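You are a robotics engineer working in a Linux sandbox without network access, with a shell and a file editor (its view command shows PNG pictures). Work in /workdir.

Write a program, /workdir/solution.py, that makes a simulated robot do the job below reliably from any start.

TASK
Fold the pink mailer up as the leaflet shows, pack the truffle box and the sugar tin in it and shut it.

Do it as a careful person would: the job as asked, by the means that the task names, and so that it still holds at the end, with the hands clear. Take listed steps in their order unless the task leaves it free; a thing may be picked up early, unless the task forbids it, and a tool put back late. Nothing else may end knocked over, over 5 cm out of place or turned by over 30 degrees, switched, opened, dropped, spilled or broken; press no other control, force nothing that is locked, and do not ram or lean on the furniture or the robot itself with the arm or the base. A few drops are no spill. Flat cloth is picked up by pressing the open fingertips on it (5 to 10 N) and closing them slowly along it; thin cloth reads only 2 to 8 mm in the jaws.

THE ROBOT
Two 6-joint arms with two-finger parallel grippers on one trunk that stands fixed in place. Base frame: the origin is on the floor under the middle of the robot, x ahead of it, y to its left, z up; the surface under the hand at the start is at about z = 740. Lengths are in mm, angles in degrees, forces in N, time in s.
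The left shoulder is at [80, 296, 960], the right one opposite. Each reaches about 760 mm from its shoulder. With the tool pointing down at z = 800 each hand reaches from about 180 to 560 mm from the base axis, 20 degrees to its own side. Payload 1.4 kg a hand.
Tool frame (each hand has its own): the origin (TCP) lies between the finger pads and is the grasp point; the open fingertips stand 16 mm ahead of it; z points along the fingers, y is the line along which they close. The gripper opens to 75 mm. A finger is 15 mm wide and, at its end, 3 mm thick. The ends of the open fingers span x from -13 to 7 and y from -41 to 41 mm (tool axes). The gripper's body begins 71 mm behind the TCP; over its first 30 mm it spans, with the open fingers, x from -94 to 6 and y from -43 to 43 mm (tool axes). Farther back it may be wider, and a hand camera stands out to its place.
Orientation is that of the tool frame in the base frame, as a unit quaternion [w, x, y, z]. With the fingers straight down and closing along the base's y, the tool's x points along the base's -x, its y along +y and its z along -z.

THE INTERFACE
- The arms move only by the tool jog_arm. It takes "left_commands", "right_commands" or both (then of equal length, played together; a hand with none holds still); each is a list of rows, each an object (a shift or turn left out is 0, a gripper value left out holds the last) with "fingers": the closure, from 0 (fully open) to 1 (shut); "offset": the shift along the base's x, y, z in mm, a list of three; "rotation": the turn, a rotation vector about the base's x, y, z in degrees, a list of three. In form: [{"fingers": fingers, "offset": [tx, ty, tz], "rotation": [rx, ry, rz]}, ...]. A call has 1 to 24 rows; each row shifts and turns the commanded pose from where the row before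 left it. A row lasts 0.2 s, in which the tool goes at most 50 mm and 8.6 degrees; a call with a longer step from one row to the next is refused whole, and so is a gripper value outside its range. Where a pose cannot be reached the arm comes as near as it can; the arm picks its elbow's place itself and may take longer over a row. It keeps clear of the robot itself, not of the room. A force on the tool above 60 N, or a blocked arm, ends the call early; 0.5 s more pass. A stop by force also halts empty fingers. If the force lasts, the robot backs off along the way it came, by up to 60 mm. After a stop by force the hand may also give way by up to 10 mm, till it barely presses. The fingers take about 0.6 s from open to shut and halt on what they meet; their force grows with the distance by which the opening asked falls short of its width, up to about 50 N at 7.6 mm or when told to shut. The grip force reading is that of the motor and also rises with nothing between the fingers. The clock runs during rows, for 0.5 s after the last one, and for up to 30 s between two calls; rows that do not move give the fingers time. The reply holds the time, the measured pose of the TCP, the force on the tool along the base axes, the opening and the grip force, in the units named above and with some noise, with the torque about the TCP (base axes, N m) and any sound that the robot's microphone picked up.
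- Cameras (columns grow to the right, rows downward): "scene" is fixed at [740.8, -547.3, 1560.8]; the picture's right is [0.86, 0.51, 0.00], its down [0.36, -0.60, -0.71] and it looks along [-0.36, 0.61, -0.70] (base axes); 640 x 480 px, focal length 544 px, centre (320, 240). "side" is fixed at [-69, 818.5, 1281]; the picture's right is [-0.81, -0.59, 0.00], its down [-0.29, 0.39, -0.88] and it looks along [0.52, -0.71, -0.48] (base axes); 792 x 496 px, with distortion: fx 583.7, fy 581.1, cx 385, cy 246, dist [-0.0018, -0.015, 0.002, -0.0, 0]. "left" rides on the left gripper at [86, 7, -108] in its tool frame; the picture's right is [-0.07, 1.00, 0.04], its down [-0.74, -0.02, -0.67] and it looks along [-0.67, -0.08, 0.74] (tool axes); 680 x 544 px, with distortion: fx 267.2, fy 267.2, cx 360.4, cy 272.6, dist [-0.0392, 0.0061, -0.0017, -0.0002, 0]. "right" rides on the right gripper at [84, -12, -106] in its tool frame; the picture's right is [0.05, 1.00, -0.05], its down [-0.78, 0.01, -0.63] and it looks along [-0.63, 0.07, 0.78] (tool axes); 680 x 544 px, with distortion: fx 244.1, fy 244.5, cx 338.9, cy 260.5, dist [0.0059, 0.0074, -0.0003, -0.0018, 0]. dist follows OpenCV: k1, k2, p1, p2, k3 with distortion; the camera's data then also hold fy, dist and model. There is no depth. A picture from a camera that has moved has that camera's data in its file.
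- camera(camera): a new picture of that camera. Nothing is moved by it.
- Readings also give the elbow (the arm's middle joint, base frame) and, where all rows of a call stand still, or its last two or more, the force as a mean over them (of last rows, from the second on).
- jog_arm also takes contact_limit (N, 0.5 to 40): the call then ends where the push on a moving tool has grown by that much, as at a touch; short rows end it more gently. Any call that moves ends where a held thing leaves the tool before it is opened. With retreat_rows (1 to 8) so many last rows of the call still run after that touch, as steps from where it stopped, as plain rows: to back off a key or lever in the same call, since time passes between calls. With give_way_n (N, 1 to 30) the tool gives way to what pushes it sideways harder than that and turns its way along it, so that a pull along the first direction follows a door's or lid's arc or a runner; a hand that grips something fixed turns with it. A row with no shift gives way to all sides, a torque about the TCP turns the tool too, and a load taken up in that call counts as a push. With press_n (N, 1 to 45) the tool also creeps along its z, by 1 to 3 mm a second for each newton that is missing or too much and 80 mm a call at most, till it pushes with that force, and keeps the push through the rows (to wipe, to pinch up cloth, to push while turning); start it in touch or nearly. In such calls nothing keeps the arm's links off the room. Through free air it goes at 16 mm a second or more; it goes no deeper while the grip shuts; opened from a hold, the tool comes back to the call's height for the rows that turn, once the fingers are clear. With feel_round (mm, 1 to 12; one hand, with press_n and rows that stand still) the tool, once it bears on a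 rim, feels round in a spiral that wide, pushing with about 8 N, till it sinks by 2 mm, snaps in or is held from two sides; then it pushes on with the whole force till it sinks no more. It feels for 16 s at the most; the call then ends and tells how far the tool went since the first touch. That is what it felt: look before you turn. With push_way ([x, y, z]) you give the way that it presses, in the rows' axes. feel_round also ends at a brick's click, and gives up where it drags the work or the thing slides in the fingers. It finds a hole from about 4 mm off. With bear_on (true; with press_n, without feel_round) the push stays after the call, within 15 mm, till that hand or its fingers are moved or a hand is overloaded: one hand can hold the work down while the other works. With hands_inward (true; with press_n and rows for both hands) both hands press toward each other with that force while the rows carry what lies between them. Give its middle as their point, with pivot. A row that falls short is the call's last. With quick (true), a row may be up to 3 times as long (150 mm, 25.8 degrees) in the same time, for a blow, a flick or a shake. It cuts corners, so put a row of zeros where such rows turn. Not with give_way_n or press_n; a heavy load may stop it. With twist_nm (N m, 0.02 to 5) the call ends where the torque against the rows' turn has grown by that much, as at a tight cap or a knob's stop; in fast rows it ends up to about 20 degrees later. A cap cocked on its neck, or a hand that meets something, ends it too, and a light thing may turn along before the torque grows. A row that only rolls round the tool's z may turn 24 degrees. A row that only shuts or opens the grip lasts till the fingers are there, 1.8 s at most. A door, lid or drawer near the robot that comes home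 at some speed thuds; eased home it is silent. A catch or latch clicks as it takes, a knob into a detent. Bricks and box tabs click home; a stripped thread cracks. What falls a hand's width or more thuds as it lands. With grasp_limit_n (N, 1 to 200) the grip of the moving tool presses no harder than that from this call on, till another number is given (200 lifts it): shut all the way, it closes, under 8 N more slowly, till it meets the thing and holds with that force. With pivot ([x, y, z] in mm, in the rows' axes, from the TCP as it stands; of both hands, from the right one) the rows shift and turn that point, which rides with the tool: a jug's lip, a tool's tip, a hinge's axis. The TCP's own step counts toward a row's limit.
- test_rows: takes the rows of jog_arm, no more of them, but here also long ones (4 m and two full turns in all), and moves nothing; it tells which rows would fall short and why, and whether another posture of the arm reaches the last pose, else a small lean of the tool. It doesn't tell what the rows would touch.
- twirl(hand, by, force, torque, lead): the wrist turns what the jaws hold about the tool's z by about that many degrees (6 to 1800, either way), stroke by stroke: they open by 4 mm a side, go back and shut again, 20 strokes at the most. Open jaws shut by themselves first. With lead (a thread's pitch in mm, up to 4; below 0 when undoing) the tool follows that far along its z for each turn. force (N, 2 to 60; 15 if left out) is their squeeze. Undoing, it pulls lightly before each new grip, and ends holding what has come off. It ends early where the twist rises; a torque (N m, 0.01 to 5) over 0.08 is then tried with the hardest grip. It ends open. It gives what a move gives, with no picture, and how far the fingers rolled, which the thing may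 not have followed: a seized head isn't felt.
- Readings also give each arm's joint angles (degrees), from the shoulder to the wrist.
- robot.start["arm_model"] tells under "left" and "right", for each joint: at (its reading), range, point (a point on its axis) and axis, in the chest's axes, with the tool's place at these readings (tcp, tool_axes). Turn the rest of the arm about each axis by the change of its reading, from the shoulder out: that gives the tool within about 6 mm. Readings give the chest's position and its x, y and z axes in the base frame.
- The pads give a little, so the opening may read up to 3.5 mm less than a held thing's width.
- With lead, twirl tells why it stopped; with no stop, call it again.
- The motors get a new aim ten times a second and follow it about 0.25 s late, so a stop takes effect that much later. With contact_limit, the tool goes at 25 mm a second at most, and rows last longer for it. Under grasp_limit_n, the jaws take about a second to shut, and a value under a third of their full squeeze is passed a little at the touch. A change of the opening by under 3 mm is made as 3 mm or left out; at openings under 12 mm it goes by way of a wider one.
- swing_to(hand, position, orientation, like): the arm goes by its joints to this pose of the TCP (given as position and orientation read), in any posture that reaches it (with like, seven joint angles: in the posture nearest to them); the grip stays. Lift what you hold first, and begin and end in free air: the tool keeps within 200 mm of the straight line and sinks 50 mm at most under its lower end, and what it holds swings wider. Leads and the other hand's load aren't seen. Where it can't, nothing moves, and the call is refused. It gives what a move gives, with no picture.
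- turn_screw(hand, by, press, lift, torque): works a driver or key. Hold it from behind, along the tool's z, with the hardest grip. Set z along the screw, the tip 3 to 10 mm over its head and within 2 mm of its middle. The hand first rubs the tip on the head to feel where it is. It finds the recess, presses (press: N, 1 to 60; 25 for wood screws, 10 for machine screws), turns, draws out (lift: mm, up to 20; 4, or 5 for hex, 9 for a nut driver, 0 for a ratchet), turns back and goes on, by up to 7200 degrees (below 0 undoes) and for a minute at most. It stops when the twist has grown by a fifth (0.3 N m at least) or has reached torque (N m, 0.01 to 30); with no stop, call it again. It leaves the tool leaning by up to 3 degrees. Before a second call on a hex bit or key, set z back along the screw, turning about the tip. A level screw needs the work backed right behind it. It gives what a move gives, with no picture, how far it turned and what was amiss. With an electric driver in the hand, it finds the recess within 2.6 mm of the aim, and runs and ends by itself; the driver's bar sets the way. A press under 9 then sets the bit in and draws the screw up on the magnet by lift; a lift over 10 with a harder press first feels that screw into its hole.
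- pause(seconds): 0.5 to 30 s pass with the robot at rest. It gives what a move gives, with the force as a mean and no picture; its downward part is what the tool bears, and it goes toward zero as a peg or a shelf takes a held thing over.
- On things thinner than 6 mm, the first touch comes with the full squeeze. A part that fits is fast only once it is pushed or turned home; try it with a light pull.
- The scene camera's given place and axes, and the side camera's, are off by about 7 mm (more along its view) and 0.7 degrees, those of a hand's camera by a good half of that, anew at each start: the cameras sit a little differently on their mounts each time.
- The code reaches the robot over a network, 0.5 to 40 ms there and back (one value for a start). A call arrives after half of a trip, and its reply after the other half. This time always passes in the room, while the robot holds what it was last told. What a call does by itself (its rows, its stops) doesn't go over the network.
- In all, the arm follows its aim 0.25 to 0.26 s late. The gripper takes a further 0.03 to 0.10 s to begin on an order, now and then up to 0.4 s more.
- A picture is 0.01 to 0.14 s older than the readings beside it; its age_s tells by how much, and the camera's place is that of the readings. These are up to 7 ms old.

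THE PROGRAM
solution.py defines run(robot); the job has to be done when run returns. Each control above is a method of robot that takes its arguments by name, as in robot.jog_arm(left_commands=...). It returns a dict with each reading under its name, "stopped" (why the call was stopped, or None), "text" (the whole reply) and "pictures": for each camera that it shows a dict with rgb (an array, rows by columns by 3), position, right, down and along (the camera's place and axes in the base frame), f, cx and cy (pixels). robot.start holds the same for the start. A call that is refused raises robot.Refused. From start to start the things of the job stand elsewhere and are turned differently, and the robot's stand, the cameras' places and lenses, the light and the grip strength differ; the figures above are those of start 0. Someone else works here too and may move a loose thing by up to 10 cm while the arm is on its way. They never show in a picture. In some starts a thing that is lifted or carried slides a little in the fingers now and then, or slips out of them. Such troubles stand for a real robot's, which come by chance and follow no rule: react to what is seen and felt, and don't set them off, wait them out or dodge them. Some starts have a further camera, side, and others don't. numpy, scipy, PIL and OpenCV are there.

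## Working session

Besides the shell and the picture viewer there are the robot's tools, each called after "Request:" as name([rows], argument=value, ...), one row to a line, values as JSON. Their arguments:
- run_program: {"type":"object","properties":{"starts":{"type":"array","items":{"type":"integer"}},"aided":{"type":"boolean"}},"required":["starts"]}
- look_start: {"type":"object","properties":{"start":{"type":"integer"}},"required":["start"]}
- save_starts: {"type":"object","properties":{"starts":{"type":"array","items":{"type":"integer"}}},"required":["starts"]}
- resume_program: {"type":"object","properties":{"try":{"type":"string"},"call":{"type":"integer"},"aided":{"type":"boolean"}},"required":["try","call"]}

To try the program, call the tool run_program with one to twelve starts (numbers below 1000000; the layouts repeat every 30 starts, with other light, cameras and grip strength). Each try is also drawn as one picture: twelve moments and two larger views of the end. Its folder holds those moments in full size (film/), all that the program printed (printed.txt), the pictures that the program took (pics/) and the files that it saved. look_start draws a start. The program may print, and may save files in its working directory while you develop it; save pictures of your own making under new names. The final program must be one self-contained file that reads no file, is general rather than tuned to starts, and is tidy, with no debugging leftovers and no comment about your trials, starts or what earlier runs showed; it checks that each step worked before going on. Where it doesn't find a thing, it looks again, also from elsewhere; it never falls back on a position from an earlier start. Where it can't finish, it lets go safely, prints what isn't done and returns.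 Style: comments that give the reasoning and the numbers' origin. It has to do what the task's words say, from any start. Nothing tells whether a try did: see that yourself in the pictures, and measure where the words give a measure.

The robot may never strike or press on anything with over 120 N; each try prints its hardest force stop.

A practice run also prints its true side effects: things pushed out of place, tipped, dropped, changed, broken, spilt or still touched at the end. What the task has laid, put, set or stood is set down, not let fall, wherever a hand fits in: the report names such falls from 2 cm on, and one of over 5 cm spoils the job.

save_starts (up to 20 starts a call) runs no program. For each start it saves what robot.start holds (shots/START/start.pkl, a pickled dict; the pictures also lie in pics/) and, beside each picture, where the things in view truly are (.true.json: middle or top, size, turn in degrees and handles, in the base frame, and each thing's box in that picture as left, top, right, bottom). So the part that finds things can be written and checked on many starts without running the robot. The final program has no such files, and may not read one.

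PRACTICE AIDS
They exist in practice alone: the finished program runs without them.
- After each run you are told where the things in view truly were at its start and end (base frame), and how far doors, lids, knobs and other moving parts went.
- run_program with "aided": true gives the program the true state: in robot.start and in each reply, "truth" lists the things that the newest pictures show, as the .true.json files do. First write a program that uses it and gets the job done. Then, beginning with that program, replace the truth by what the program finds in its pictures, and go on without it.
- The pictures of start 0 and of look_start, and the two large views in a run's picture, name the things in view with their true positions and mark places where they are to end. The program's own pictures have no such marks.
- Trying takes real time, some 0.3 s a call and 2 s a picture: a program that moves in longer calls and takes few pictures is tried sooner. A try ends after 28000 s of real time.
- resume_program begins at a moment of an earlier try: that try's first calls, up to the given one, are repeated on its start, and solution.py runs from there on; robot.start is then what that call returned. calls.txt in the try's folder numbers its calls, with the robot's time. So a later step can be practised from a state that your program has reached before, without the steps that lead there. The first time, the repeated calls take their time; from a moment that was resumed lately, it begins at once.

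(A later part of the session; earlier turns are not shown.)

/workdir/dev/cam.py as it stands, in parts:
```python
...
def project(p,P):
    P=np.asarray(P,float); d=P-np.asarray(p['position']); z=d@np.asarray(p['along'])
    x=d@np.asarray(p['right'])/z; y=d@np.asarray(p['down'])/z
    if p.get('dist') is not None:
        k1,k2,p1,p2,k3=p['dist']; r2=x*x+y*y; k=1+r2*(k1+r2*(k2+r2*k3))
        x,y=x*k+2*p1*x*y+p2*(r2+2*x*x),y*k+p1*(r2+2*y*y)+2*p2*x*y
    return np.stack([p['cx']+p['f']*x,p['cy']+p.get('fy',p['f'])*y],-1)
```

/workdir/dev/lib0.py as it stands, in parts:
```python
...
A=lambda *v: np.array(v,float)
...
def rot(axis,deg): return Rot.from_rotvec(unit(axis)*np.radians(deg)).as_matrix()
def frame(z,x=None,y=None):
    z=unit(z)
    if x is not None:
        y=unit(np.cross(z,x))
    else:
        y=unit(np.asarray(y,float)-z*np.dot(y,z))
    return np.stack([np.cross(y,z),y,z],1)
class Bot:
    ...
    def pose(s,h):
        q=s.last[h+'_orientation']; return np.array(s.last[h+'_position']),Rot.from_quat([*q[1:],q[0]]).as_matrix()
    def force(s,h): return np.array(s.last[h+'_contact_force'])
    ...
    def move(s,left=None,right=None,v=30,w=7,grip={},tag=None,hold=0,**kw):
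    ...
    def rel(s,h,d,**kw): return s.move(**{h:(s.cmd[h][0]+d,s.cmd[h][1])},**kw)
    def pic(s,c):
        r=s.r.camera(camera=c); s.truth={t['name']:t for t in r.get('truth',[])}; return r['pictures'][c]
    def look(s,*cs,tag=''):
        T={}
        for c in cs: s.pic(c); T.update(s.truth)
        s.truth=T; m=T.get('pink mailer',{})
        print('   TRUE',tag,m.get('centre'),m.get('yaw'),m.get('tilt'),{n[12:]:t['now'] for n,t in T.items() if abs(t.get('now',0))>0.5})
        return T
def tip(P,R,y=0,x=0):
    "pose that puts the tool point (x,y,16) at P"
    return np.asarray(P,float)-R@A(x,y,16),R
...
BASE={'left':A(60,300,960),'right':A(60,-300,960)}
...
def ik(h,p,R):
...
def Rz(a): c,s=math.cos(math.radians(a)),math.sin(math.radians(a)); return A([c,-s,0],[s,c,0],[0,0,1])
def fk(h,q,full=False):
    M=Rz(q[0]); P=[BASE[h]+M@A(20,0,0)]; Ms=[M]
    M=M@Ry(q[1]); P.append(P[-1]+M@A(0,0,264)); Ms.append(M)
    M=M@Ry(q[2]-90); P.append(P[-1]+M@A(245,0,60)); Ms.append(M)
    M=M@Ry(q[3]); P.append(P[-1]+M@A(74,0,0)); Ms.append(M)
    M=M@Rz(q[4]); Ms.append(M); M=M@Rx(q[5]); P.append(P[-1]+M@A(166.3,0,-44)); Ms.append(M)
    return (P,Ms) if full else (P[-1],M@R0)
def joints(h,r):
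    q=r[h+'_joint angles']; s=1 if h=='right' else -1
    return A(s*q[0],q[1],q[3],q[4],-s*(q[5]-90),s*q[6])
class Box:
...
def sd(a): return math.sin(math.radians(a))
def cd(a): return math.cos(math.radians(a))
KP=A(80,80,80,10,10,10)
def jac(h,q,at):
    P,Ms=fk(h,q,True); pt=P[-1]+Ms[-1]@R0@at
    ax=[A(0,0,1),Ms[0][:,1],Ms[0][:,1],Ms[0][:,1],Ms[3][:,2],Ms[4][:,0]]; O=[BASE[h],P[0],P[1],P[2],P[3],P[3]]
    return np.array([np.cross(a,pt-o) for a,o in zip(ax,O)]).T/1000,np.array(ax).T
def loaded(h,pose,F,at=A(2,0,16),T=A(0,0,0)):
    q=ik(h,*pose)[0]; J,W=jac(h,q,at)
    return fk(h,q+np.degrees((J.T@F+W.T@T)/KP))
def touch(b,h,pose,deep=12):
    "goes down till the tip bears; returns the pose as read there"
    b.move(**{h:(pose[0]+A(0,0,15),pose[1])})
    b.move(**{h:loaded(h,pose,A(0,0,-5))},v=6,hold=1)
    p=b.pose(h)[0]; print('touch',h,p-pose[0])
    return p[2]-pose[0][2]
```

```bash
cd /workdir && cat > dev/vis0.py <<'E'
import sys; sys.path.insert(0,'/workdir/dev')
from lib0 import *; from cam import *
from scipy.optimize import least_squares
from scipy.ndimage import map_coordinates
def load(f):
    p=json.load(open(f.replace('.png','.json'))); p={k:(np.array(v) if isinstance(v,list) else v) for k,v in p.items()}
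    p['rgb']=cv2.imread(f)[...,::-1].copy(); return p
HALF=[(11,-125.5),(90,-125.5),(90,-124),(121,-124),(146,-110),(146,-66),(141,-61),None,(148,-59),(163,-59),None,(167,-56),(233,-53),(233,-42),None,(236,-41),(236,-20),None,(233,-18),(233,18),None,(236,20),(236,41),None,(233,42),(233,53),(167,56),None,(163,59),(148,59),None,(146,66),(146,110),(121,124),(100,124),None,(100,134),(115,144),(130,161),(141,178),(141,213),(82,234),None,(78,243),(78,281),(72,295),(58,301),(0,301)]
def samples(HALF,step=4):
    P=[];N=[]
    for a,b in zip(HALF,HALF[1:]):
        if a is None or b is None: continue
        a,b=A(*a),A(*b); L=np.linalg.norm(b-a)
        if L<6: continue
        for t in np.linspace(2/L,1-2/L,int(L/step)+1):
            p=a+(b-a)*t; n=A(b[1]-a[1],a[0]-b[0])/L
            for s in(1,-1): P.append([s*p[0],p[1],1.5]); N.append([s*n[0],n[1],0])
    return np.array(P),np.array(N)
def pinkness(rgb):
    f=rgb.astype(np.float32)+8; return (f[...,0]-f[...,1])/(f[...,0]+f[...,1])
def fit(p,c,R,ranges=(30,20,12,8,5,3,3),half=None):
    P,N=samples(half or HALF); g=cv2.GaussianBlur(p['rgb'][...,0].astype(np.float32)-p['rgb'][...,1],(0,0),.6); V=p['rgb'].max(2).astype(np.float32)
    x=np.zeros(6); T=lambda x,P:P@(Rot.from_rotvec(x[3:]/200).as_matrix()@R).T+c+x[:3]
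    for r in ranges:
        u=project(p,T(x,P)); t=project(p,T(x,P+np.cross(N,[0,0,1])))-u; n=np.stack([t[:,1],-t[:,0]],1); n/=np.linalg.norm(n,axis=1)[:,None]
        n*=np.sign(((project(p,T(x,P+N))-u)*n).sum(1))[:,None]
        s=np.arange(-r-3,r+3.01,.25); U=u[:,None]+n[:,None]*s[None,:,None]
        G=map_coordinates(g,[U[...,1],U[...,0]],order=1,cval=np.nan); W=map_coordinates(V,[U[...,1],U[...,0]],order=1)
        D=np.nan_to_num(G[:,8:-16]-G[:,16:-8]); k=D.argmax(1); i=np.arange(len(k)); ok=(D[i,k]>10)&(W[i,k+24]>100)
        e=u+n*s[k+12][:,None]
        f=lambda x:((project(p,T(x,P[ok]))-e[ok])*n[ok]).sum(1)
        x=least_squares(lambda x:np.r_[f(x),x*.01],x,loss='cauchy',f_scale=max(.7,r/5)).x
    return c+x[:3],Rot.from_rotvec(x[3:]/200).as_matrix()@R,np.median(np.abs(f(x))),ok.sum()
def rectify(p,c,R,k=4,box=(-245,245,-135,310),z=1.5):
    X,Y=np.meshgrid(np.arange(box[0]*k,box[1]*k)/k,np.arange(box[3]*k,box[2]*k,-1)/k)
    uv=project(p,np.stack([X,Y,0*X+z],-1)@R.T+c).astype(np.float32)
    return cv2.remap(p['rgb'],uv[...,0],uv[...,1],cv2.INTER_CUBIC)
E
cat > dev/t.py <<'E'
import sys; sys.path.insert(0,'dev')
from vis0 import *
p=load('runs/003_start7/pics/034_right.png')
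c,R,e,n=fit(p,A(440,1,741),Rz(-106)); print(c,Rot.from_matrix(R@Rz(106)).as_rotvec(degrees=True),e,n)
k=3
im=rectify(p,c,R,k)
for P in samples(HALF)[0]: cv2.circle(im,(int(round((P[0]+245)*k)),int(round((310-P[1])*k))),1,(0,0,255),-1)
cv2.imwrite('dev/m.png',im[...,::-1])
E
python3 dev/t.py
```

```text
[443.8  19.4 753. ] [ 1.8 -1.6  1. ] 0.261129358829711 358
```

View /workdir/dev/m.png

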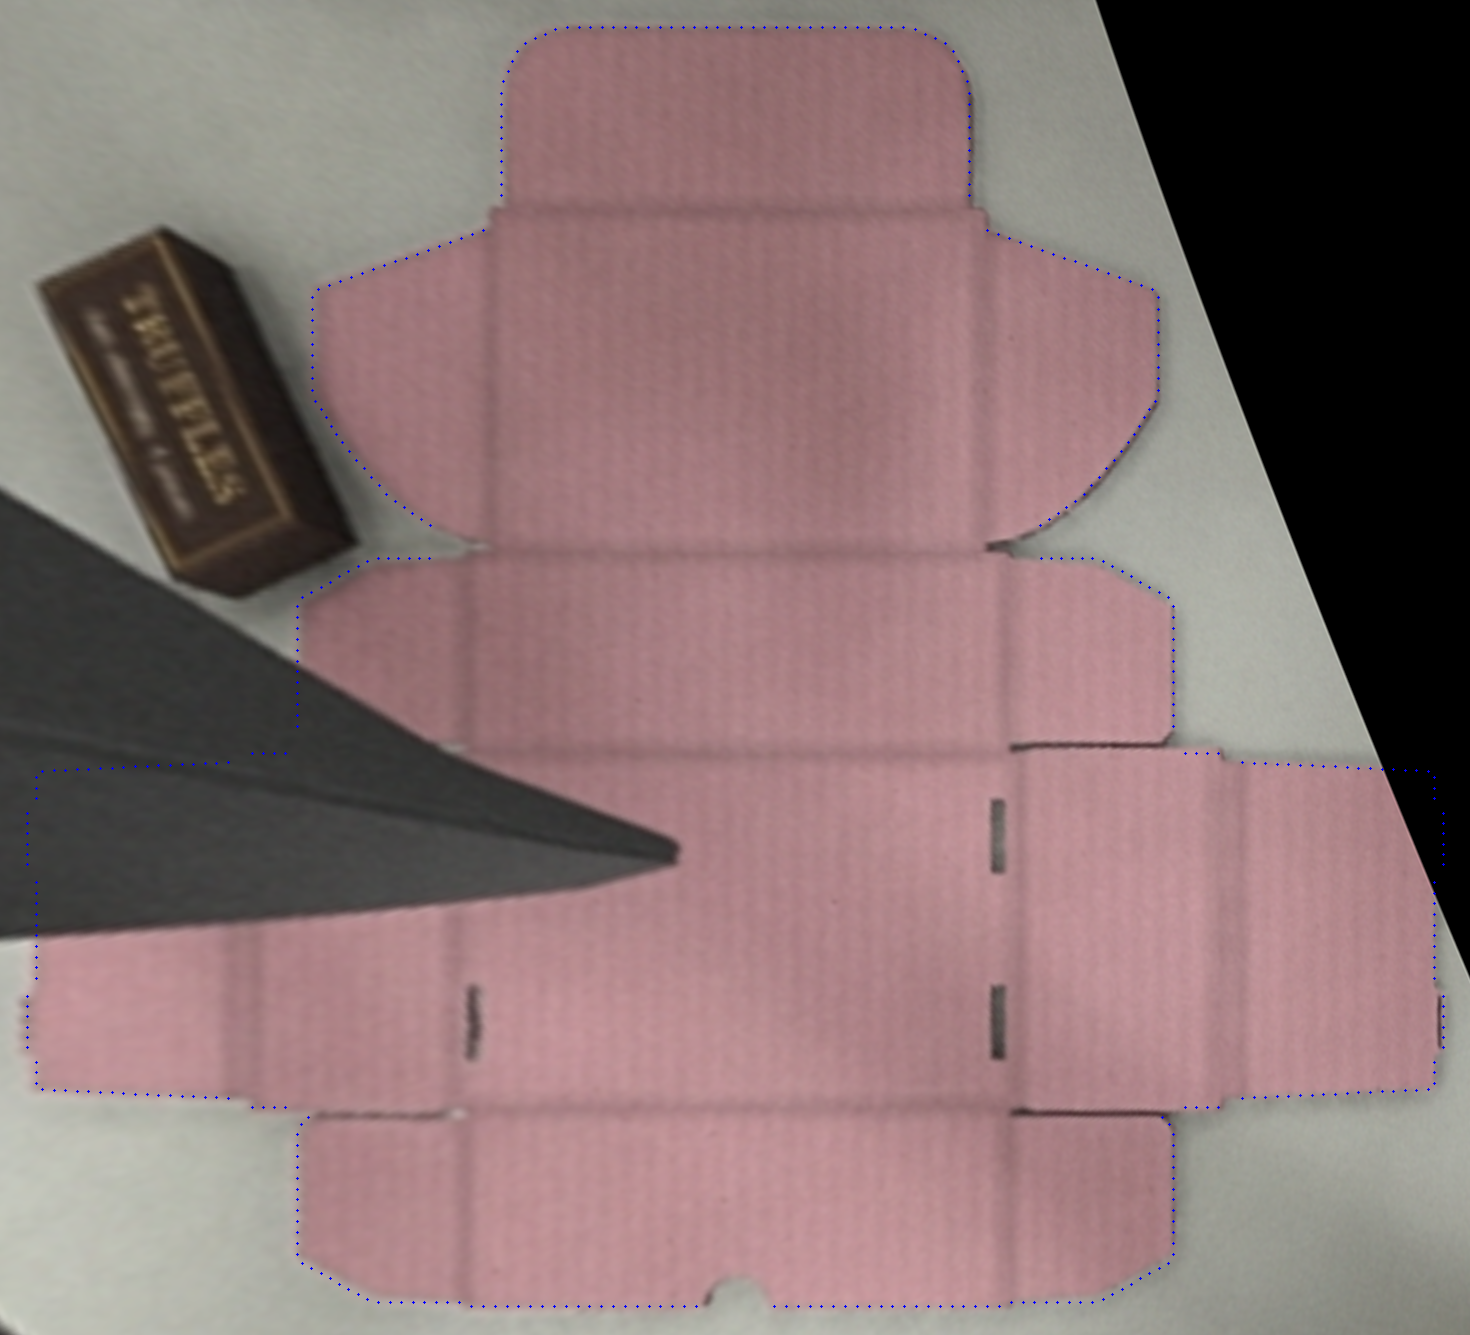

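```bash
cd /workdir && cat > dev/e_cal.py <<'E'
def jmove(b,h,pose):
    q0=ik(h,*b.cmd[h])[0]; q1=ik(h,*pose)[0]; n=int(np.abs(q1-q0).max()/15)+1
    return b.move(**{h:[fk(h,q0+(q1-q0)*(i+1)/n) for i in range(n)]},v=45,w=8,hold=2)
def run(robot):
    b=Bot(robot); rng=np.random.default_rng(1)
    m=[t for t in robot.start['truth'] if t['name']=='pink mailer'][0]; B=Box(np.array(m['centre'])-A(0,0,1.5),m['yaw'])
    D=frame(A(0,0,-1),x=A(-1,0,0)); park={'left':(A(300,450,980),D),'right':(A(300,-450,980),D)}
    b.move(**park); out=[]
    for h in park:
        n=0
        while n<26:
            a=rng.uniform(0,360); R=rot(A(cd(a),sd(a),0),rng.uniform(0,55))@Rz(rng.uniform(-150,150))@D
            al=R@A(-.65,0,.76)
            if al[2]>-.6: continue
            C=B.P(0,50,0)+rng.normal(0,30,3)-al*rng.uniform(280,380); P=C-R@A(86,0,-108)
            q,mg=ik(h,P,R)
            if mg<8 or P[2]<880 or P[0]>600 or fk(h,q,True)[0][3][0]<280 or P[0]<260: continue
            jmove(b,h,(P,R)); out.append((h,'free',joints(h,b.last),ik(h,*b.cmd[h])[0],b.pose(h),b.force(h),b.pic(h),b.truth.get('pink mailer'))); n+=1
        s=-1 if h=='left' else 1
        R=frame(A(0,0,-1),x=B.D(s,-.5,0)); P=B.P(s*200,-90,0)
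        jmove(b,h,tip(P+A(0,0,120),R)); b.move(grip={h:0}); z=touch(b,h,tip(P,R))
        for F in [(0,0,-1),(0,0,-4),(0,0,-12),(0,0,-12),(1,0,-12),(2,0,-12),(4,0,-12),(0,0,-12),(-1,0,-12),(-2,0,-12),(-4,0,-12),(0,0,-12),(0,1,-12),(0,2,-12),(0,4,-12),(0,0,-12),(0,-1,-12),(0,-2,-12),(0,-4,-12),(0,0,-12),(0,0,-4),(0,0,4)]:
            b.move(**{h:loaded(h,tip(P+A(0,0,z),R),A(*F))},v=10,hold=2)
            out.append((h,F,joints(h,b.last),ik(h,*b.cmd[h])[0],b.pose(h),b.force(h),b.pic(h),b.truth.get('pink mailer')))
        b.rel(h,A(0,0,100)); jmove(b,h,park[h])
    pickle.dump((m,out),open('cal.pkl','wb'))
E
cat dev/lib0.py dev/e_cal.py > solution.py
```

```text
(no output)
```

Request:
run_program(starts=[7,21], aided=true)

```text
start 7: the program ran to its end; ended at 273 s after 212 calls; force stops 0; side effects: none; picture: runs/013_start7/film.png
truly, at the start (base frame, mm): pink mailer middle [440.0, 1.0, 741.0], turned -106.0 degrees; truffle box middle [646.0, 117.0, 750.0], turned -171.0 degrees; pink mailer inside top [444.0, 0.0, 742.0], turned -106.0 degrees; sugar tin middle [593.0, -299.0, 748.0], turned -90.0 degrees; white globe middle [393.0, -542.0, 765.0], turned -64.0 degrees; battery middle [256.0, -564.0, 754.0], turned -61.0 degrees; white globe middle [420.0, -596.0, 765.0], turned -64.0 degrees; battery middle [220.0, -584.0, 754.0], turned -61.0 degrees; battery rest middle [237.0, -574.0, 747.0], turned -61.0 degrees; white globe middle [448.0, -515.0, 765.0], turned -64.0 degrees; globe holder middle [434.0, -556.0, 745.0], turned -154.0 degrees; pink mailer left front ear middle [384.0, 138.0, 741.0], turned to -0.0 degrees (shut 90.0, open 0.0); white globe middle [475.0, -570.0, 765.0], turned -64.0 degrees; pink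 mailer front wall middle [351.0, 26.0, 741.0], turned to 0.0 degrees (shut 90.0, open 0.0); pink mailer left outer wall middle [475.0, 123.0, 741.0], turned to -0.0 degrees (shut 90.0, open 0.0); pink mailer left wall top middle [485.0, 158.0, 741.0], turned to -0.0 degrees (shut 90.0, open 0.0)
truly, at the end (base frame, mm): pink mailer middle [440.0, 1.0, 741.0], turned -106.0 degrees; truffle box middle [646.0, 117.0, 750.0], turned -171.0 degrees; pink mailer inside top [444.0, 0.0, 742.0], turned -106.0 degrees; sugar tin middle [593.0, -299.0, 748.0], turned -90.0 degrees; white globe middle [393.0, -542.0, 765.0], turned -64.0 degrees; battery middle [256.0, -564.0, 754.0], turned -61.0 degrees; white globe middle [448.0, -515.0, 765.0], turned -64.0 degrees; copper post middle [452.0, 522.0, 770.0], turned -7.0 degrees; battery rest middle [237.0, -574.0, 747.0], turned -61.0 degrees; battery middle [220.0, -584.0, 754.0], turned -61.0 degrees; copper post middle [457.0, 350.0, 770.0], turned 12.0 degrees; white globe middle [420.0, -596.0, 765.0], turned -64.0 degrees; globe holder middle [434.0, -556.0, 745.0], turned -154.0 degrees; white globe middle [475.0, -570.0, 765.0], turned -64.0 degrees; copper post middle [489.0, 585.0, 770.0], turned 16.0 degrees; copper post middle [497.0, 643.0, 770.0], turned 32.0 degrees
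truly, parts that move: pink mailer left front ear turns from 90 (shut) to 0 (open) degrees: -0 at the start, -0 to -0 on the way, -0 at the end; pink mailer front wall turns from 90 (shut) to 0 (open) degrees: 0 at the start, 0 to 0 on the way, 0 at the end; pink mailer left outer wall turns from 90 (shut) to 0 (open) degrees: -0 at the start, -0 to -0 on the way, -0 at the end; pink mailer left wall top turns from 90 (shut) to 0 (open) degrees: -0 at the start, -0 to -0 on the way, -0 at the end; pink mailer left back ear turns from 90 (shut) to 0 (open) degrees: 0 at the start, 0 to 0 on the way, 0 at the end; pink mailer left inner wall turns from 90 (shut) to 0 (open) degrees: -0 at the start, -0 to -0 on the way, -0 at the end; pink mailer back wall turns from 90 (shut) to 0 (open) degrees: -0 at the start, -0 to -0 on the way, -0 at the end; pink mailer left lid wing turns from 90 (shut) to 0 (open) degrees: 0 at the start, 0 to 0 on the way, 0 at the end
touch left [-3.4 -1.9 -0.5]
touch right [ 0.5  0.9 -1.2]

start 21: the program ran to its end; ended at 266 s after 209 calls; force stops 0; side effects: none; picture: runs/013_start21/film.png
truly, at the start (base frame, mm): pink mailer middle [382.0, 38.0, 747.0], turned -86.0 degrees; truffle box middle [544.0, 301.0, 755.0], turned 23.0 degrees; pink mailer inside top [386.0, 38.0, 748.0], turned -86.0 degrees; sugar tin middle [346.0, -356.0, 754.0], turned 160.0 degrees; pink mailer right front ear middle [300.0, -85.0, 747.0], turned to -0.0 degrees (shut 90.0, open 0.0); pink mailer right wall top middle [394.0, -126.0, 746.0], turned to 0.0 degrees (shut 90.0, open 0.0); pink mailer right outer wall middle [392.0, -89.0, 747.0], turned to -0.0 degrees (shut 90.0, open 0.0); pink mailer right inner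 wall middle [397.0, -162.0, 746.0], turned to 0.0 degrees (shut 90.0, open 0.0); copper post middle [259.0, 445.0, 776.0], turned 49.0 degrees; copper post middle [250.0, 502.0, 776.0], turned -23.0 degrees; copper post middle [292.0, 380.0, 776.0], turned -50.0 degrees; pink mailer front wall middle [290.0, 30.0, 747.0], turned to 0.0 degrees (shut 90.0, open 0.0); copper post middle [254.0, 605.0, 776.0], turned -49.0 degrees; pink mailer right back ear middle [482.0, -71.0, 747.0], turned to -0.0 degrees (shut 90.0, open 0.0); pink mailer back wall middle [474.0, 45.0, 747.0], turned to 0.0 degrees (shut 90.0, open 0.0); napkin holder middle [477.0, 493.0, 760.0], turned -79.0 degrees
truly, at the end (base frame, mm): pink mailer middle [382.0, 38.0, 747.0], turned -86.0 degrees; truffle box middle [544.0, 301.0, 755.0], turned 23.0 degrees; pink mailer inside top [386.0, 38.0, 748.0], turned -86.0 degrees; sugar tin middle [346.0, -356.0, 754.0], turned 160.0 degrees; copper post middle [259.0, 445.0, 776.0], turned 49.0 degrees; copper post middle [292.0, 380.0, 776.0], turned -50.0 degrees; copper post middle [250.0, 502.0, 776.0], turned -23.0 degrees; battery middle [316.0, -606.0, 760.0], turned -86.0 degrees; battery middle [276.0, -608.0, 760.0], turned -86.0 degrees; battery rest middle [296.0, -607.0, 752.0], turned -86.0 degrees; white globe middle [429.0, -597.0, 770.0], turned -56.0 degrees; napkin holder middle [477.0, 493.0, 760.0], turned -79.0 degrees; white globe middle [478.0, -564.0, 770.0], turned -56.0 degrees; pink mailer left inner wall middle [366.0, 237.0, 747.0], turned to -0.0 degrees (shut 90.0, open 0.0); globe holder middle [470.0, -605.0, 751.0], turned -146.0 degrees; white globe middle [462.0, -646.0, 770.0], turned -56.0 degrees
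truly, parts that move: pink mailer right front ear turns from 90 (shut) to 0 (open) degrees: -0 at the start, -0 to -0 on the way, -0 at the end; pink mailer right wall top turns from 90 (shut) to 0 (open) degrees: 0 at the start, 0 to 0 on the way, 0 at the end; pink mailer right outer wall turns from 90 (shut) to 0 (open) degrees: -0 at the start, -0 to -0 on the way, -0 at the end; pink mailer right inner wall turns from 90 (shut) to 0 (open) degrees: 0 at the start, 0 to 0 on the way, 0 at the end; pink mailer front wall turns from 90 (shut) to 0 (open) degrees: 0 at the start, 0 to 0 on the way, 0 at the end; pink mailer right back ear turns from 90 (shut) to 0 (open) degrees: -0 at the start, -0 to -0 on the way, -0 at the end; pink mailer back wall turns from 90 (shut) to 0 (open) degrees: 0 at the start, 0 to 0 on the way, 0 at the end; pink mailer left inner wall turns from 90 (shut) to 0 (open) degrees: -0 at the start, -0 to -0 on the way, -0 at the end
touch left [ 0.9 -1.3 -3.2]
touch right [-0.5 -0.9 -2. ]
```

```bash
cd /workdir && cat > dev/cal1.py <<'E'
import sys; sys.path.insert(0,'dev')
from vis0 import *
for run in sys.argv[1:]:
  m,out=pickle.load(open(run+'/cal.pkl','rb')); c0=np.array(m['centre']); R0_=Rz(m['yaw']); res=[]; prev=None
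  for h,F,q,qc,(P,R),f,p,tm in out:
    cands=[]
    for init,rg in [((c0,R0_),(30,20,12,8,5,3,3))]+([(prev,(12,8,5,3,3,3))] if prev else []):
        try: cands.append(fit(p,*init,ranges=rg))
        except Exception as e: pass
    c,Q,e,n=max(cands,key=lambda v:v[3]/(.3+v[2])); prev=(c,Q)
    E=R0_@Q.T; Pt=E@(P-c)+c0; Rt=E@R
    res.append(dict(h=h,F=F,q=q,qc=qc,P=P,R=R,f=f,Pt=Pt,Rt=Rt,e=e,n=n,c=c,Q=Q))
  pickle.dump(res,open(run+'/res.pkl','wb'))
E
time python3 dev/cal1.py runs/013_start7 runs/013_start21; cat > dev/t.py <<'E'
import sys; sys.path.insert(0,'dev')
from vis0 import *
for r in pickle.load(open('runs/013_start7/res.pkl','rb'))[:48]:
    print(r['F'],r['q'].round(),'%.2f'%r['e'],r['n'],r['Pt']-r['P'],ik(r['h'],r['Pt'],r['Rt'])[0]-r['q'])
E
python3 dev/t.py
```

```text
free [-31.  42.  68.  63.   8.  94.] 0.26 287 [-1.9  6.8 -6.8] [ 1.   1.3 -1.2  2.3 -1.1  1.6]
free [-28.  52.  48.  78.  -0.  66.] 0.25 301 [-1.5  3.7 -4.9] [ 0.6  1.8 -2.3  2.5 -0.9  1.3]
free [-33.  28.  90.  54.  11.  33.] 0.25 228 [ 3.6  5.7 -4.4] [ 1.4  2.4 -2.8  2.7 -1.3  2. ]
free [-21.  34.  79.  54.  -6.  98.] 0.25 359 [-3.2  3.2 -7.5] [ 0.6  1.7 -1.7  2.6 -1.   1.2]
free [-34.  45.  63.  72.  -1.  30.] 0.26 269 [ 3.2  5.1 -2.3] [ 1.   2.3 -3.3  2.9 -0.8  1.5]
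free [-39.  53.  43.  80.   2.  17.] 0.26 287 [ 2.9  5.6 -3.4] [ 0.9  3.8 -6.1  4.6 -0.7  1.6]
free [-16.  32.  87.  68. -28.   5.] 0.25 300 [5.5 0.1 0.8] [ 0.2  3.  -4.4  3.6 -0.2  0.9]
free [-52.  22.  89.  64.   4. -46.] 0.25 333 [ 6.6  6.6 -1.5] [ 1.3  2.6 -3.2  3.4  0.1  1.8]
free [-41.  48.  56.  68.  13.  42.] 0.48 295 [ 2.   5.6 -5.8] [ 0.9  2.3 -3.   2.9 -1.1  1.7]
free [-32.  29.  83.  69.   1.  20.] 0.26 225 [ 4.1  4.2 -1.4] [ 1.1  2.5 -3.1  2.9 -0.7  1.9]
free [-37.  46.  64.  54.  10. 102.] 0.46 322 [-0.3  9.1 -9.3] [ 1.2  1.2 -1.1  2.3 -1.4  1.8]
free [-22.  44.  62.  67. -34. -80.] 0.45 295 [ 7.9  2.5 -5.4] [ 0.5  5.9 -9.5  7.3  0.3  1.6]
free [-16.  12. 125.   8. -43. -91.] 0.26 286 [ 8.7  2.3 -7.5] [ 0.8  3.4 -4.   4.3 -0.4  1.8]
free [-35.   2. 124.  19. -22. -98.] 0.26 282 [ 7.3  4.4 -7.7] [ 1.3  2.9 -3.3  4.1 -0.3  2. ]
free [-28.  24. 105.  35. -28. -42.] 0.26 261 [ 6.2  3.  -2.3] [ 0.7  3.  -4.5  4.5  0.2  1.4]
free [-41.  48.  67.  53.  28.  80.] 0.26 241 [ 2.4  8.6 -9. ] [ 1.2  1.2 -0.7  1.4 -1.1  2. ]
free [-28.  14. 127.   6. -23. -91.] 0.25 265 [ 7.3  4.5 -8.3] [ 1.3  3.1 -3.8  4.4 -0.5  2. ]
free [-31.  20.  99.  55.  -6.   3.] 0.25 291 [ 4.3  5.2 -1.5] [ 1.2  2.5 -2.8  2.7 -0.5  1.7]
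free [-50.  28.  81.  66.   9. -47.] 0.25 339 [ 7.8  6.7 -1.3] [ 1.4  3.  -4.2  3.9  0.1  1.7]
free [-46.  51.  66.  55.  36.  68.] 0.27 257 [ 2.9  6.8 -8.7] [ 1.   1.2 -0.5  0.8 -0.6  2.2]
free [-30.  45.  63.  64.   6.  89.] 0.25 312 [-2.2  5.  -7.7] [ 0.7  1.8 -1.9  2.7 -1.2  1.6]
free [-45.  34.  71.  71.  -0. -70.] 0.48 324 [ 8.1  7.  -2.9] [ 1.3  3.9 -5.7  4.9  0.4  1.6]
free [-25.  24.  99.  35. -35. -58.] 0.33 303 [ 7.8  1.8 -3. ] [ 0.6  3.5 -5.5  5.5  0.2  1.5]
free [-17.  14. 122.  20. -44. -46.] 0.25 341 [ 7.6  2.  -2.5] [ 0.6  3.  -4.1  4.5 -0.   1.4]
free [-55.  62.  52.  72.  50.  86.] 0.26 292 [ 6.4  9.3 -6.2] [ 1.4  0.5  0.1  0.4 -0.6  2.6]
free [-38.  38.  72.  66.  -2. -10.] 0.25 301 [ 4.5  4.5 -1.5] [ 0.9  2.9 -4.3  3.8 -0.3  1.6]
(0, 0, -1) [-19.  40. 105.  35.  -1.  60.] 0.25 161 [-1.  -0.  -2.7] [ 0.2  1.6 -2.1  2.6 -0.7  1. ]
(0, 0, -4) [-20.  40. 105.  35.  -1.  60.] 0.24 157 [-0.7  1.  -2.2] [ 0.3  1.6 -2.1  2.7 -0.5  0.9]
(0, 0, -12) [-19.  40. 105.  35.  -1.  60.] 0.25 161 [-0.3  0.7 -1. ] [ 0.1  1.4 -2.1  2.7 -0.3  0.8]
(0, 0, -12) [-19.  40. 105.  35.  -1.  60.] 0.24 154 [-0.4  0.7 -1. ] [ 0.1  1.4 -2.   2.6 -0.2  0.8]
(1, 0, -12) [-19.  40. 105.  35.  -1.  60.] 0.24 157 [-0.7  0.3 -1. ] [ 0.1  1.4 -2.   2.7 -0.2  0.6]
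(2, 0, -12) [-19.  40. 105.  35.  -1.  60.] 0.25 170 [-0.8  0.6 -0.8] [ 0.2  1.6 -2.4  3.2 -0.4  0.8]
(4, 0, -12) [-19.  40. 105.  35.  -1.  60.] 0.26 154 [-1.9  0.1 -1.3] [-0.   1.4 -2.1  2.8 -0.3  0.7]
(0, 0, -12) [-19.  40. 106.  35.  -1.  60.] 0.24 158 [-0.6  0.4 -0.7] [ 0.1  1.5 -2.4  3.  -0.3  0.8]
(-1, 0, -12) [-20.  40. 106.  35.  -1.  60.] 0.25 157 [ 0.1  2.4 -0.7] [ 0.4  1.5 -2.4  3.1 -0.3  0.9]
(-2, 0, -12) [-19.  40. 106.  35.  -1.  60.] 0.25 167 [ 1.2  1.3 -0.6] [ 0.3  1.4 -2.3  2.6 -0.2  1. ]
(-4, 0, -12) [-20.  40. 105.  36.  -1.  60.] 0.25 161 [ 2.4  1.3 -0.4] [ 0.4  1.4 -2.3  2.6 -0.2  1.1]
(0, 0, -12) [-19.  40. 106.  35.  -1.  60.] 0.25 157 [-0.5  0.6 -0.8] [ 0.1  1.4 -2.3  2.9 -0.3  0.9]
(0, 1, -12) [-19.  40. 105.  35.  -1.  60.] 0.26 167 [-0.4 -0.  -0.6] [ 0.1  1.5 -2.4  3.  -0.3  0.8]
(0, 2, -12) [-19.  40. 106.  35.  -1.  60.] 0.25 160 [-0.5 -0.4 -0.8] [ 0.1  1.5 -2.4  3.  -0.6  1. ]
(0, 4, -12) [-19.  40. 106.  35.  -0.  60.] 0.25 156 [-0.1 -1.7 -0.9] [ 0.   1.5 -2.4  2.9 -0.7  0.7]
(0, 0, -12) [-20.  40. 106.  35.  -1.  60.] 0.25 150 [-0.2  1.8 -0.8] [ 0.3  1.5 -2.4  3.  -0.2  0.9]
(0, -1, -12) [-20.  40. 106.  35.  -1.  60.] 0.26 158 [-0.4  2.2 -0.8] [ 0.4  1.5 -2.4  3.1 -0.3  0.8]
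(0, -2, -12) [-20.  40. 105.  35.  -1.  60.] 0.26 169 [-0.2  3.  -0.6] [ 0.6  1.5 -2.3  3.  -0.2  1. ]
(0, -4, -12) [-20.  40. 106.  35.  -1.  60.] 0.25 163 [-0.4  3.4 -0.7] [ 0.5  1.5 -2.4  3.2 -0.1  0.9]
(0, 0, -12) [-20.  40. 106.  35.  -1.  60.] 0.25 161 [-0.   2.  -0.7] [ 0.4  1.5 -2.4  3.  -0.3  0.9]
(0, 0, -4) [-19.  40. 105.  35.  -1.  60.] 0.26 153 [-0.6  0.4 -2.1] [ 0.2  1.7 -2.2  2.7 -0.4  0.8]
(0, 0, 4) [-19.  40. 105.  35.   1.  60.] 0.25 159 [-0.6  0.1 -3.6] [ 0.3  1.9 -2.3  2.6 -0.7  0.9]
real	0m22.871s
user	0m22.255s
sys	0m0.768s
```

```bash
cd /workdir && cat > dev/t.py <<'E'
import sys; sys.path.insert(0,'dev')
from vis0 import *
def grav(h,q):
    P,M=fk(h,q,True); ax=[A(0,0,1),M[0][:,1],M[0][:,1],M[0][:,1],M[3][:,2],M[4][:,0]]; O=[BASE[h],P[0],P[1],P[2],P[3],P[3]]
    C=[(1,1.47,(P[0]+P[1])/2),(2,.98,P[1]+M[2]@A(122,0,54)),(3,.47,P[2]+M[3]@A(60,0,55)),(4,.4,P[3]+M[4]@A(36,0,0)),(5,.6,P[3]+M[5]@A(85,0,-3))]
    return np.array([sum(ax[j]@np.cross(c-O[j],A(0,0,-9.81*m)) for k,m,c in C if k>=j)/1000 for j in range(6)])
for run in ('013_start7','013_start21'):
 for h in('left','right'):
  res=[r for r in pickle.load(open(f'runs/{run}/res.pkl','rb')) if r['h']==h and r['F']=='free' and r['e']<.6 and r['n']>150]
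  for r in res: r['g']=grav(h,r['q'])
  for use in ([0,1,2,3,4,5,18],list(range(12))+[18],list(range(19)),list(range(25))):
    def f(y):
        x=np.zeros(25); x[use]=y; o=[]
        for r in res:
            sg=np.where(np.abs(r['g'])>.03,np.sign(r['g']),np.sign(r['q']-r['qc']))
            P,R=fk(h,r['q']+x[:6]+x[12:18]*r['g']+x[19:25]*sg); P=P+R@x[6:9]; R=R@Rot.from_rotvec(x[9:12],degrees=True).as_matrix()
            Pt=r['Pt']+x[18]/100*(r['P']+r['R']@A(86,0,-108)-r['c'])
            o.append(np.r_[P-Pt,Rot.from_matrix(R@r['Rt'].T).as_rotvec(degrees=True)*4])
        return np.r_[np.ravel(o),y*.3]
    s=least_squares(f,np.zeros(len(use))); x=np.zeros(25); x[use]=s.x
    print(run,h,len(res),'rms',np.sqrt((s.fun[:-len(use)].reshape(-1,6)**2).mean(0)),'off',x[:6],'mount',x[6:12],'sag',x[12:18],'scale %.2f'%x[18],'play',x[19:])
E
python3 dev/t.py
```

```text
013_start7 left 26 rms [1.8 2.  1.3 2.6 1.6 1.1] off [ 1.   1.9 -3.1  3.8 -0.5  1.5] mount [0. 0. 0. 0. 0. 0.] sag [0. 0. 0. 0. 0. 0.] scale 1.59 play [0. 0. 0. 0. 0. 0.]
013_start7 left 26 rms [1.8 1.7 1.2 1.  1.3 0.8] off [ 1.1  1.9 -3.2  4.1 -0.7  0.9] mount [-4.5  0.2  5.3 -0.5 -0.4  0.7] sag [0. 0. 0. 0. 0. 0.] scale -0.36 play [0. 0. 0. 0. 0. 0.]
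013_start7 left 26 rms [1.3 1.6 0.9 1.2 1.1 0.7] off [ 1.1  2.7 -3.   3.7 -0.6  0.7] mount [-5.3 -0.3  6.1 -0.4 -0.5  1. ] sag [ 0.  -0.1 -0.1  0.9 -0.6  1. ] scale -0.82 play [0. 0. 0. 0. 0. 0.]
013_start7 left 26 rms [1.3 1.5 0.9 1.2 1.1 0.7] off [ 1.1  1.4 -1.7  1.8 -0.6  0.7] mount [-5.4 -0.3  6.  -0.4 -0.5  1. ] sag [ 0.  -0.1 -0.   0.8 -0.8  0.8] scale -0.97 play [ 0.1  1.4 -1.7  1.8  0.1  0. ]
013_start7 right 26 rms [1.7 3.2 1.7 0.9 1.1 0.8] off [-0.7  1.8 -1.8  2.4 -0.4  0.4] mount [0. 0. 0. 0. 0. 0.] sag [0. 0. 0. 0. 0. 0.] scale 0.57 play [0. 0. 0. 0. 0. 0.]
013_start7 right 26 rms [1.6 1.6 1.1 1.  1.1 0.8] off [-0.8  1.2 -2.7  3.7 -0.3  0.2] mount [1.  0.1 7.1 0.1 0.1 0.1] sag [0. 0. 0. 0. 0. 0.] scale 1.11 play [0. 0. 0. 0. 0. 0.]
013_start7 right 26 rms [1.3 1.6 0.9 0.9 0.7 0.7] off [-0.8  2.2  0.   3.4 -0.3  0.2] mount [ 0.6  0.3  7.9  0.1  0.  -0. ] sag [ 0.  -0.1 -0.6  1.2 -0.5 -0.1] scale 0.85 play [0. 0. 0. 0. 0. 0.]
013_start7 right 26 rms [1.3 1.5 0.8 0.9 0.8 0.7] off [-0.8  1.2 -0.1  1.6 -0.3  0.2] mount [ 0.7  0.4  7.4  0.1  0.1 -0. ] sag [ 0.  -0.1 -0.5  1.2 -0.7  0.2] scale 0.67 play [ 0.1  1.2 -0.1  1.6  0.1 -0. ]
013_start21 left 26 rms [2.9 3.5 2.  2.1 1.8 0.7] off [ 0.1  2.2 -3.9  4.3  3.1  0.4] mount [0. 0. 0. 0. 0. 0.] sag [0. 0. 0. 0. 0. 0.] scale 0.90 play [0. 0. 0. 0. 0. 0.]
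013_start21 left 26 rms [2.  2.6 1.7 1.2 1.3 0.7] off [-0.1  2.2 -3.2  3.7  3.1  1. ] mount [-4.1  2.6  0.5 -0.1 -0.4 -1. ] sag [0. 0. 0. 0. 0. 0.] scale -0.72 play [0. 0. 0. 0. 0. 0.]
013_start21 left 26 rms [1.5 2.4 1.1 1.4 1.1 0.7] off [-0.   3.8 -0.5  3.5  3.1  1. ] mount [-3.2  2.4 -1.7 -0.1 -0.6 -0.9] sag [-0.  -0.1 -0.6  0.9 -2.1  0.6] scale -0.15 play [0. 0. 0. 0. 0. 0.]
013_start21 left 26 rms [1.3 1.8 1.2 1.3 1.  0.7] off [-0.1  2.  -0.8  3.3  3.1  0.9] mount [-3.8  2.2 -1.2 -0.1 -0.6 -0.8] sag [ 0.  -0.1 -0.4  0.8 -2.2  0.4] scale -0.86 play [ 0.2  2.  -0.8  0.   0.1  0.1]
013_start21 right 26 rms [2.2 1.7 1.2 1.5 1.4 0.7] off [ 1.1 -0.5 -0.  -0.4 -2.4 -1.6] mount [0. 0. 0. 0. 0. 0.] sag [0. 0. 0. 0. 0. 0.] scale 1.18 play [0. 0. 0. 0. 0. 0.]
013_start21 right 26 rms [1.5 1.3 0.9 1.2 1.2 0.7] off [ 1.2 -0.2  0.4 -0.9 -2.5 -0.5] mount [-2.   0.9 -1.1 -0.3 -0.1 -1.1] sag [0. 0. 0. 0. 0. 0.] scale 0.28 play [0. 0. 0. 0. 0. 0.]
013_start21 right 26 rms [1.4 1.4 0.7 1.1 1.2 0.7] off [ 1.2 -1.   0.9 -1.  -2.5 -0.5] mount [-2.   0.9 -0.7 -0.3 -0.1 -1.2] sag [ 0.   0.1 -0.1  0.4 -0.1  1.4] scale 0.35 play [0. 0. 0. 0. 0. 0.]
013_start21 right 26 rms [1.2 1.3 0.7 1.1 1.2 0.6] off [ 1.2 -0.4  0.4 -0.5 -2.5 -0.4] mount [-1.8  0.9 -1.4 -0.3 -0.1 -1.2] sag [ 0.   0.1 -0.1  0.4 -0.1  0.9] scale 0.23 play [ 0.1 -0.4  0.4 -0.5  0.1  0.1]
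```

```bash
cd /workdir
cat > dev/lib1.py <<'E'
class W:
    "waypoint: tool point `at` at P, tool axes R, force F on the world, opening g"
    def __init__(s,P,R,F=(0,0,0),g=None,at=(2,0,16)): s.P=np.array(P,float); s.R=R; s.F=np.array(F,float); s.g=g; s.at=np.array(at,float)
    def but(s,d=(0,0,0),**k):
        w=W(s.P+np.array(d,float),s.R,s.F,s.g,s.at)
        for a,v in k.items(): setattr(w,a,np.array(v,float) if a in('F','P','at') else v)
        return w
class Bot2(Bot):
    def __init__(s,robot,off):
        Bot.__init__(s,robot); s.off={h:A(*off[h]) for h in off}
        s.w={h:W(*fk(h,s.q(h)),g=s.last[h+'_width'],at=(0,0,0)) for h in off}
    def q(s,h): return ik(h,*s.pose(h))[0]+s.off[h]
    def at(s,h,at=None): P,R=fk(h,s.q(h)); return P+R@(s.w[h].at if at is None else at)
    def push(s,h):
        dq=np.radians(ik(h,*s.cmd[h])[0]-ik(h,*s.pose(h))[0]); J,_=jac(h,s.q(h),s.w[h].at); w=1/A(.6,.7,.6,.1,.1,.1)
        return np.linalg.lstsq(J.T*w[:,None],KP*dq*w,rcond=None)[0]
    def show(s,tag,h):
        r=s.last; B=s.B; print('%.0fs'%r['t'],tag,h[0],B.R.T@(s.at(h)-B.c),'err',B.R.T@(s.at(h)-s.w[h].P),'push',B.R.T@s.push(h),'w',r[h+'_width'],r['stopped'] or '',[l for l in r['text'].split('\n') if 'sound' in l or 'short' in l] or '')
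    def go(s,left=None,right=None,v=30,w=7,tag=None,hold=0,**kw):
        paths={h:(p if isinstance(p,list) else [p]) for h,p in(('left',left),('right',right)) if p is not None}
        rows={h:[] for h in paths}
        for i in range(max(len(p) for p in paths.values())):
            d={}
            for h,p in paths.items():
                a=s.w[h]; b=p[min(i,len(p)-1)].but(); b.g=a.g if b.g is None else b.g
                P0=a.P+a.R@(b.at-a.at); d[h]=(a,b,P0,Rot.from_matrix(b.R@a.R.T).as_rotvec()); s.w[h]=b
            n=int(max(1,*[np.ceil(max(np.linalg.norm(b.P-P0)/v,np.linalg.norm(b.F-a.F)*4/max(v,8),np.degrees(np.linalg.norm(r))/w)-1e-6) for a,b,P0,r in d.values()]))
            for h,(a,b,P0,r) in d.items():
                for t in np.arange(1,n+1)/n:
                    R=Rot.from_rotvec(r*t).as_matrix()@a.R; P=P0+(b.P-P0)*t-R@b.at
                    q,m=ik(h,P,R)
                    if m<0: print('UNREACHABLE',tag,h,q,m)
                    q=q-s.off[h]+np.degrees(jac(h,q,b.at)[0].T@(a.F+(b.F-a.F)*t)/KP); P,R=fk(h,q)
                    dP=P-s.cmd[h][0]; dR=Rot.from_matrix(R@s.cmd[h][1].T).as_rotvec(degrees=True); k=min(1,49/(np.linalg.norm(dP)+1e-9),8.5/(np.linalg.norm(dR)+1e-9))
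                    rows[h].append({'offset':(dP*k).tolist(),'rotation':(dR*k).tolist(),'fingers':float(np.clip(1-(a.g+(b.g-a.g)*t)/75,0,1))})
                    s.cmd[h]=(s.cmd[h][0]+dP*k,Rot.from_rotvec(dR*k,degrees=True).as_matrix()@s.cmd[h][1])
        for h in rows: rows[h]+=[{'offset':[0,0,0]}]*hold
        for i in range(0,len(rows[h]),24):
            s.last=s.r.jog_arm(**{h+'_commands':rows[h][i:i+24] for h in rows},**kw)
            bad=s.last['stopped'] or 'short' in s.last['text']
            if bad or 'sound' in s.last['text']: print('!!',tag,s.last['stopped'],[l for l in s.last['text'].split('\n') if 'sound' in l or 'short' in l])
            if bad:
                for h in paths: s.cmd[h]=s.pose(h); s.w[h]=W(*fk(h,s.q(h)),g=s.w[h].g,at=(0,0,0))
                break
        if tag:
            for h in paths: s.show(tag,h)
        return s.last
    def box(s,*cs,tag=''):
        m=s.look(*cs,tag=tag).get('pink mailer')
        if m: s.B=Box([*m['centre'][:2],s.B.c[2]],m['yaw'])
        return s.B
OFF7={'left':[1.1,1.9,-3.2,4.1,-.7,.9],'right':[-.8,1.2,-2.7,3.7,-.3,.2]}
E
cat > dev/e.py <<'E'
def run(robot):
    b=Bot2(robot,OFF7); B=b.B=Box((440,1,739.5),-106)
    RR=frame(B.D(0,sd(25),-cd(25)),x=B.D(1,0,0))
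    RL=frame(B.D(sd(10),0,-cd(10)),x=B.D(-1,0,0))
    X=65
    L=W(B.P(-70,60,3),RL,g=75,at=(-2,0,16)); Q=W(B.P(X,-142,0),RR,g=0)
    b.go(left=L.but((0,0,100)),right=Q.but((0,0,60)))
    b.go(left=L.but((0,0,10)),right=Q.but((0,0,10)))
    b.go(left=[L,L.but(F=(0,0,-3))],right=[Q,Q.but(F=(0,0,-3))],v=4,tag='touch',hold=1); b.box('left','right')
    b.go(left=L.but(F=(0,0,-15)),tag='hold',v=8); b.box('left')
    z=b.at('right')[2]-B.c[2]
    b.go(right=Q.but((0,0,z-2)))
    for f in (1,2,3,4):
        b.go(right=Q.but(P=B.P(X,-128,z-3),F=B.D(0,f,0)),tag='in',v=3); b.show('','left'); b.box('right')
    for a in (10,20,30,45,60,90):
        b.go(right=Q.but(P=B.P(X,-61-67*cd(a),z+min(45,67*sd(a))),F=B.D(0,4*max(0,1-a/60),0)),tag='a%d'%a,v=3)
        b.look('right','scene')
    b.go(right=Q.but(P=B.P(X,-135,z+45)),v=10)
    b.look('right','scene')
E
cat dev/lib0.py dev/lib1.py dev/e.py > solution.py
```

```text
(no output)
```

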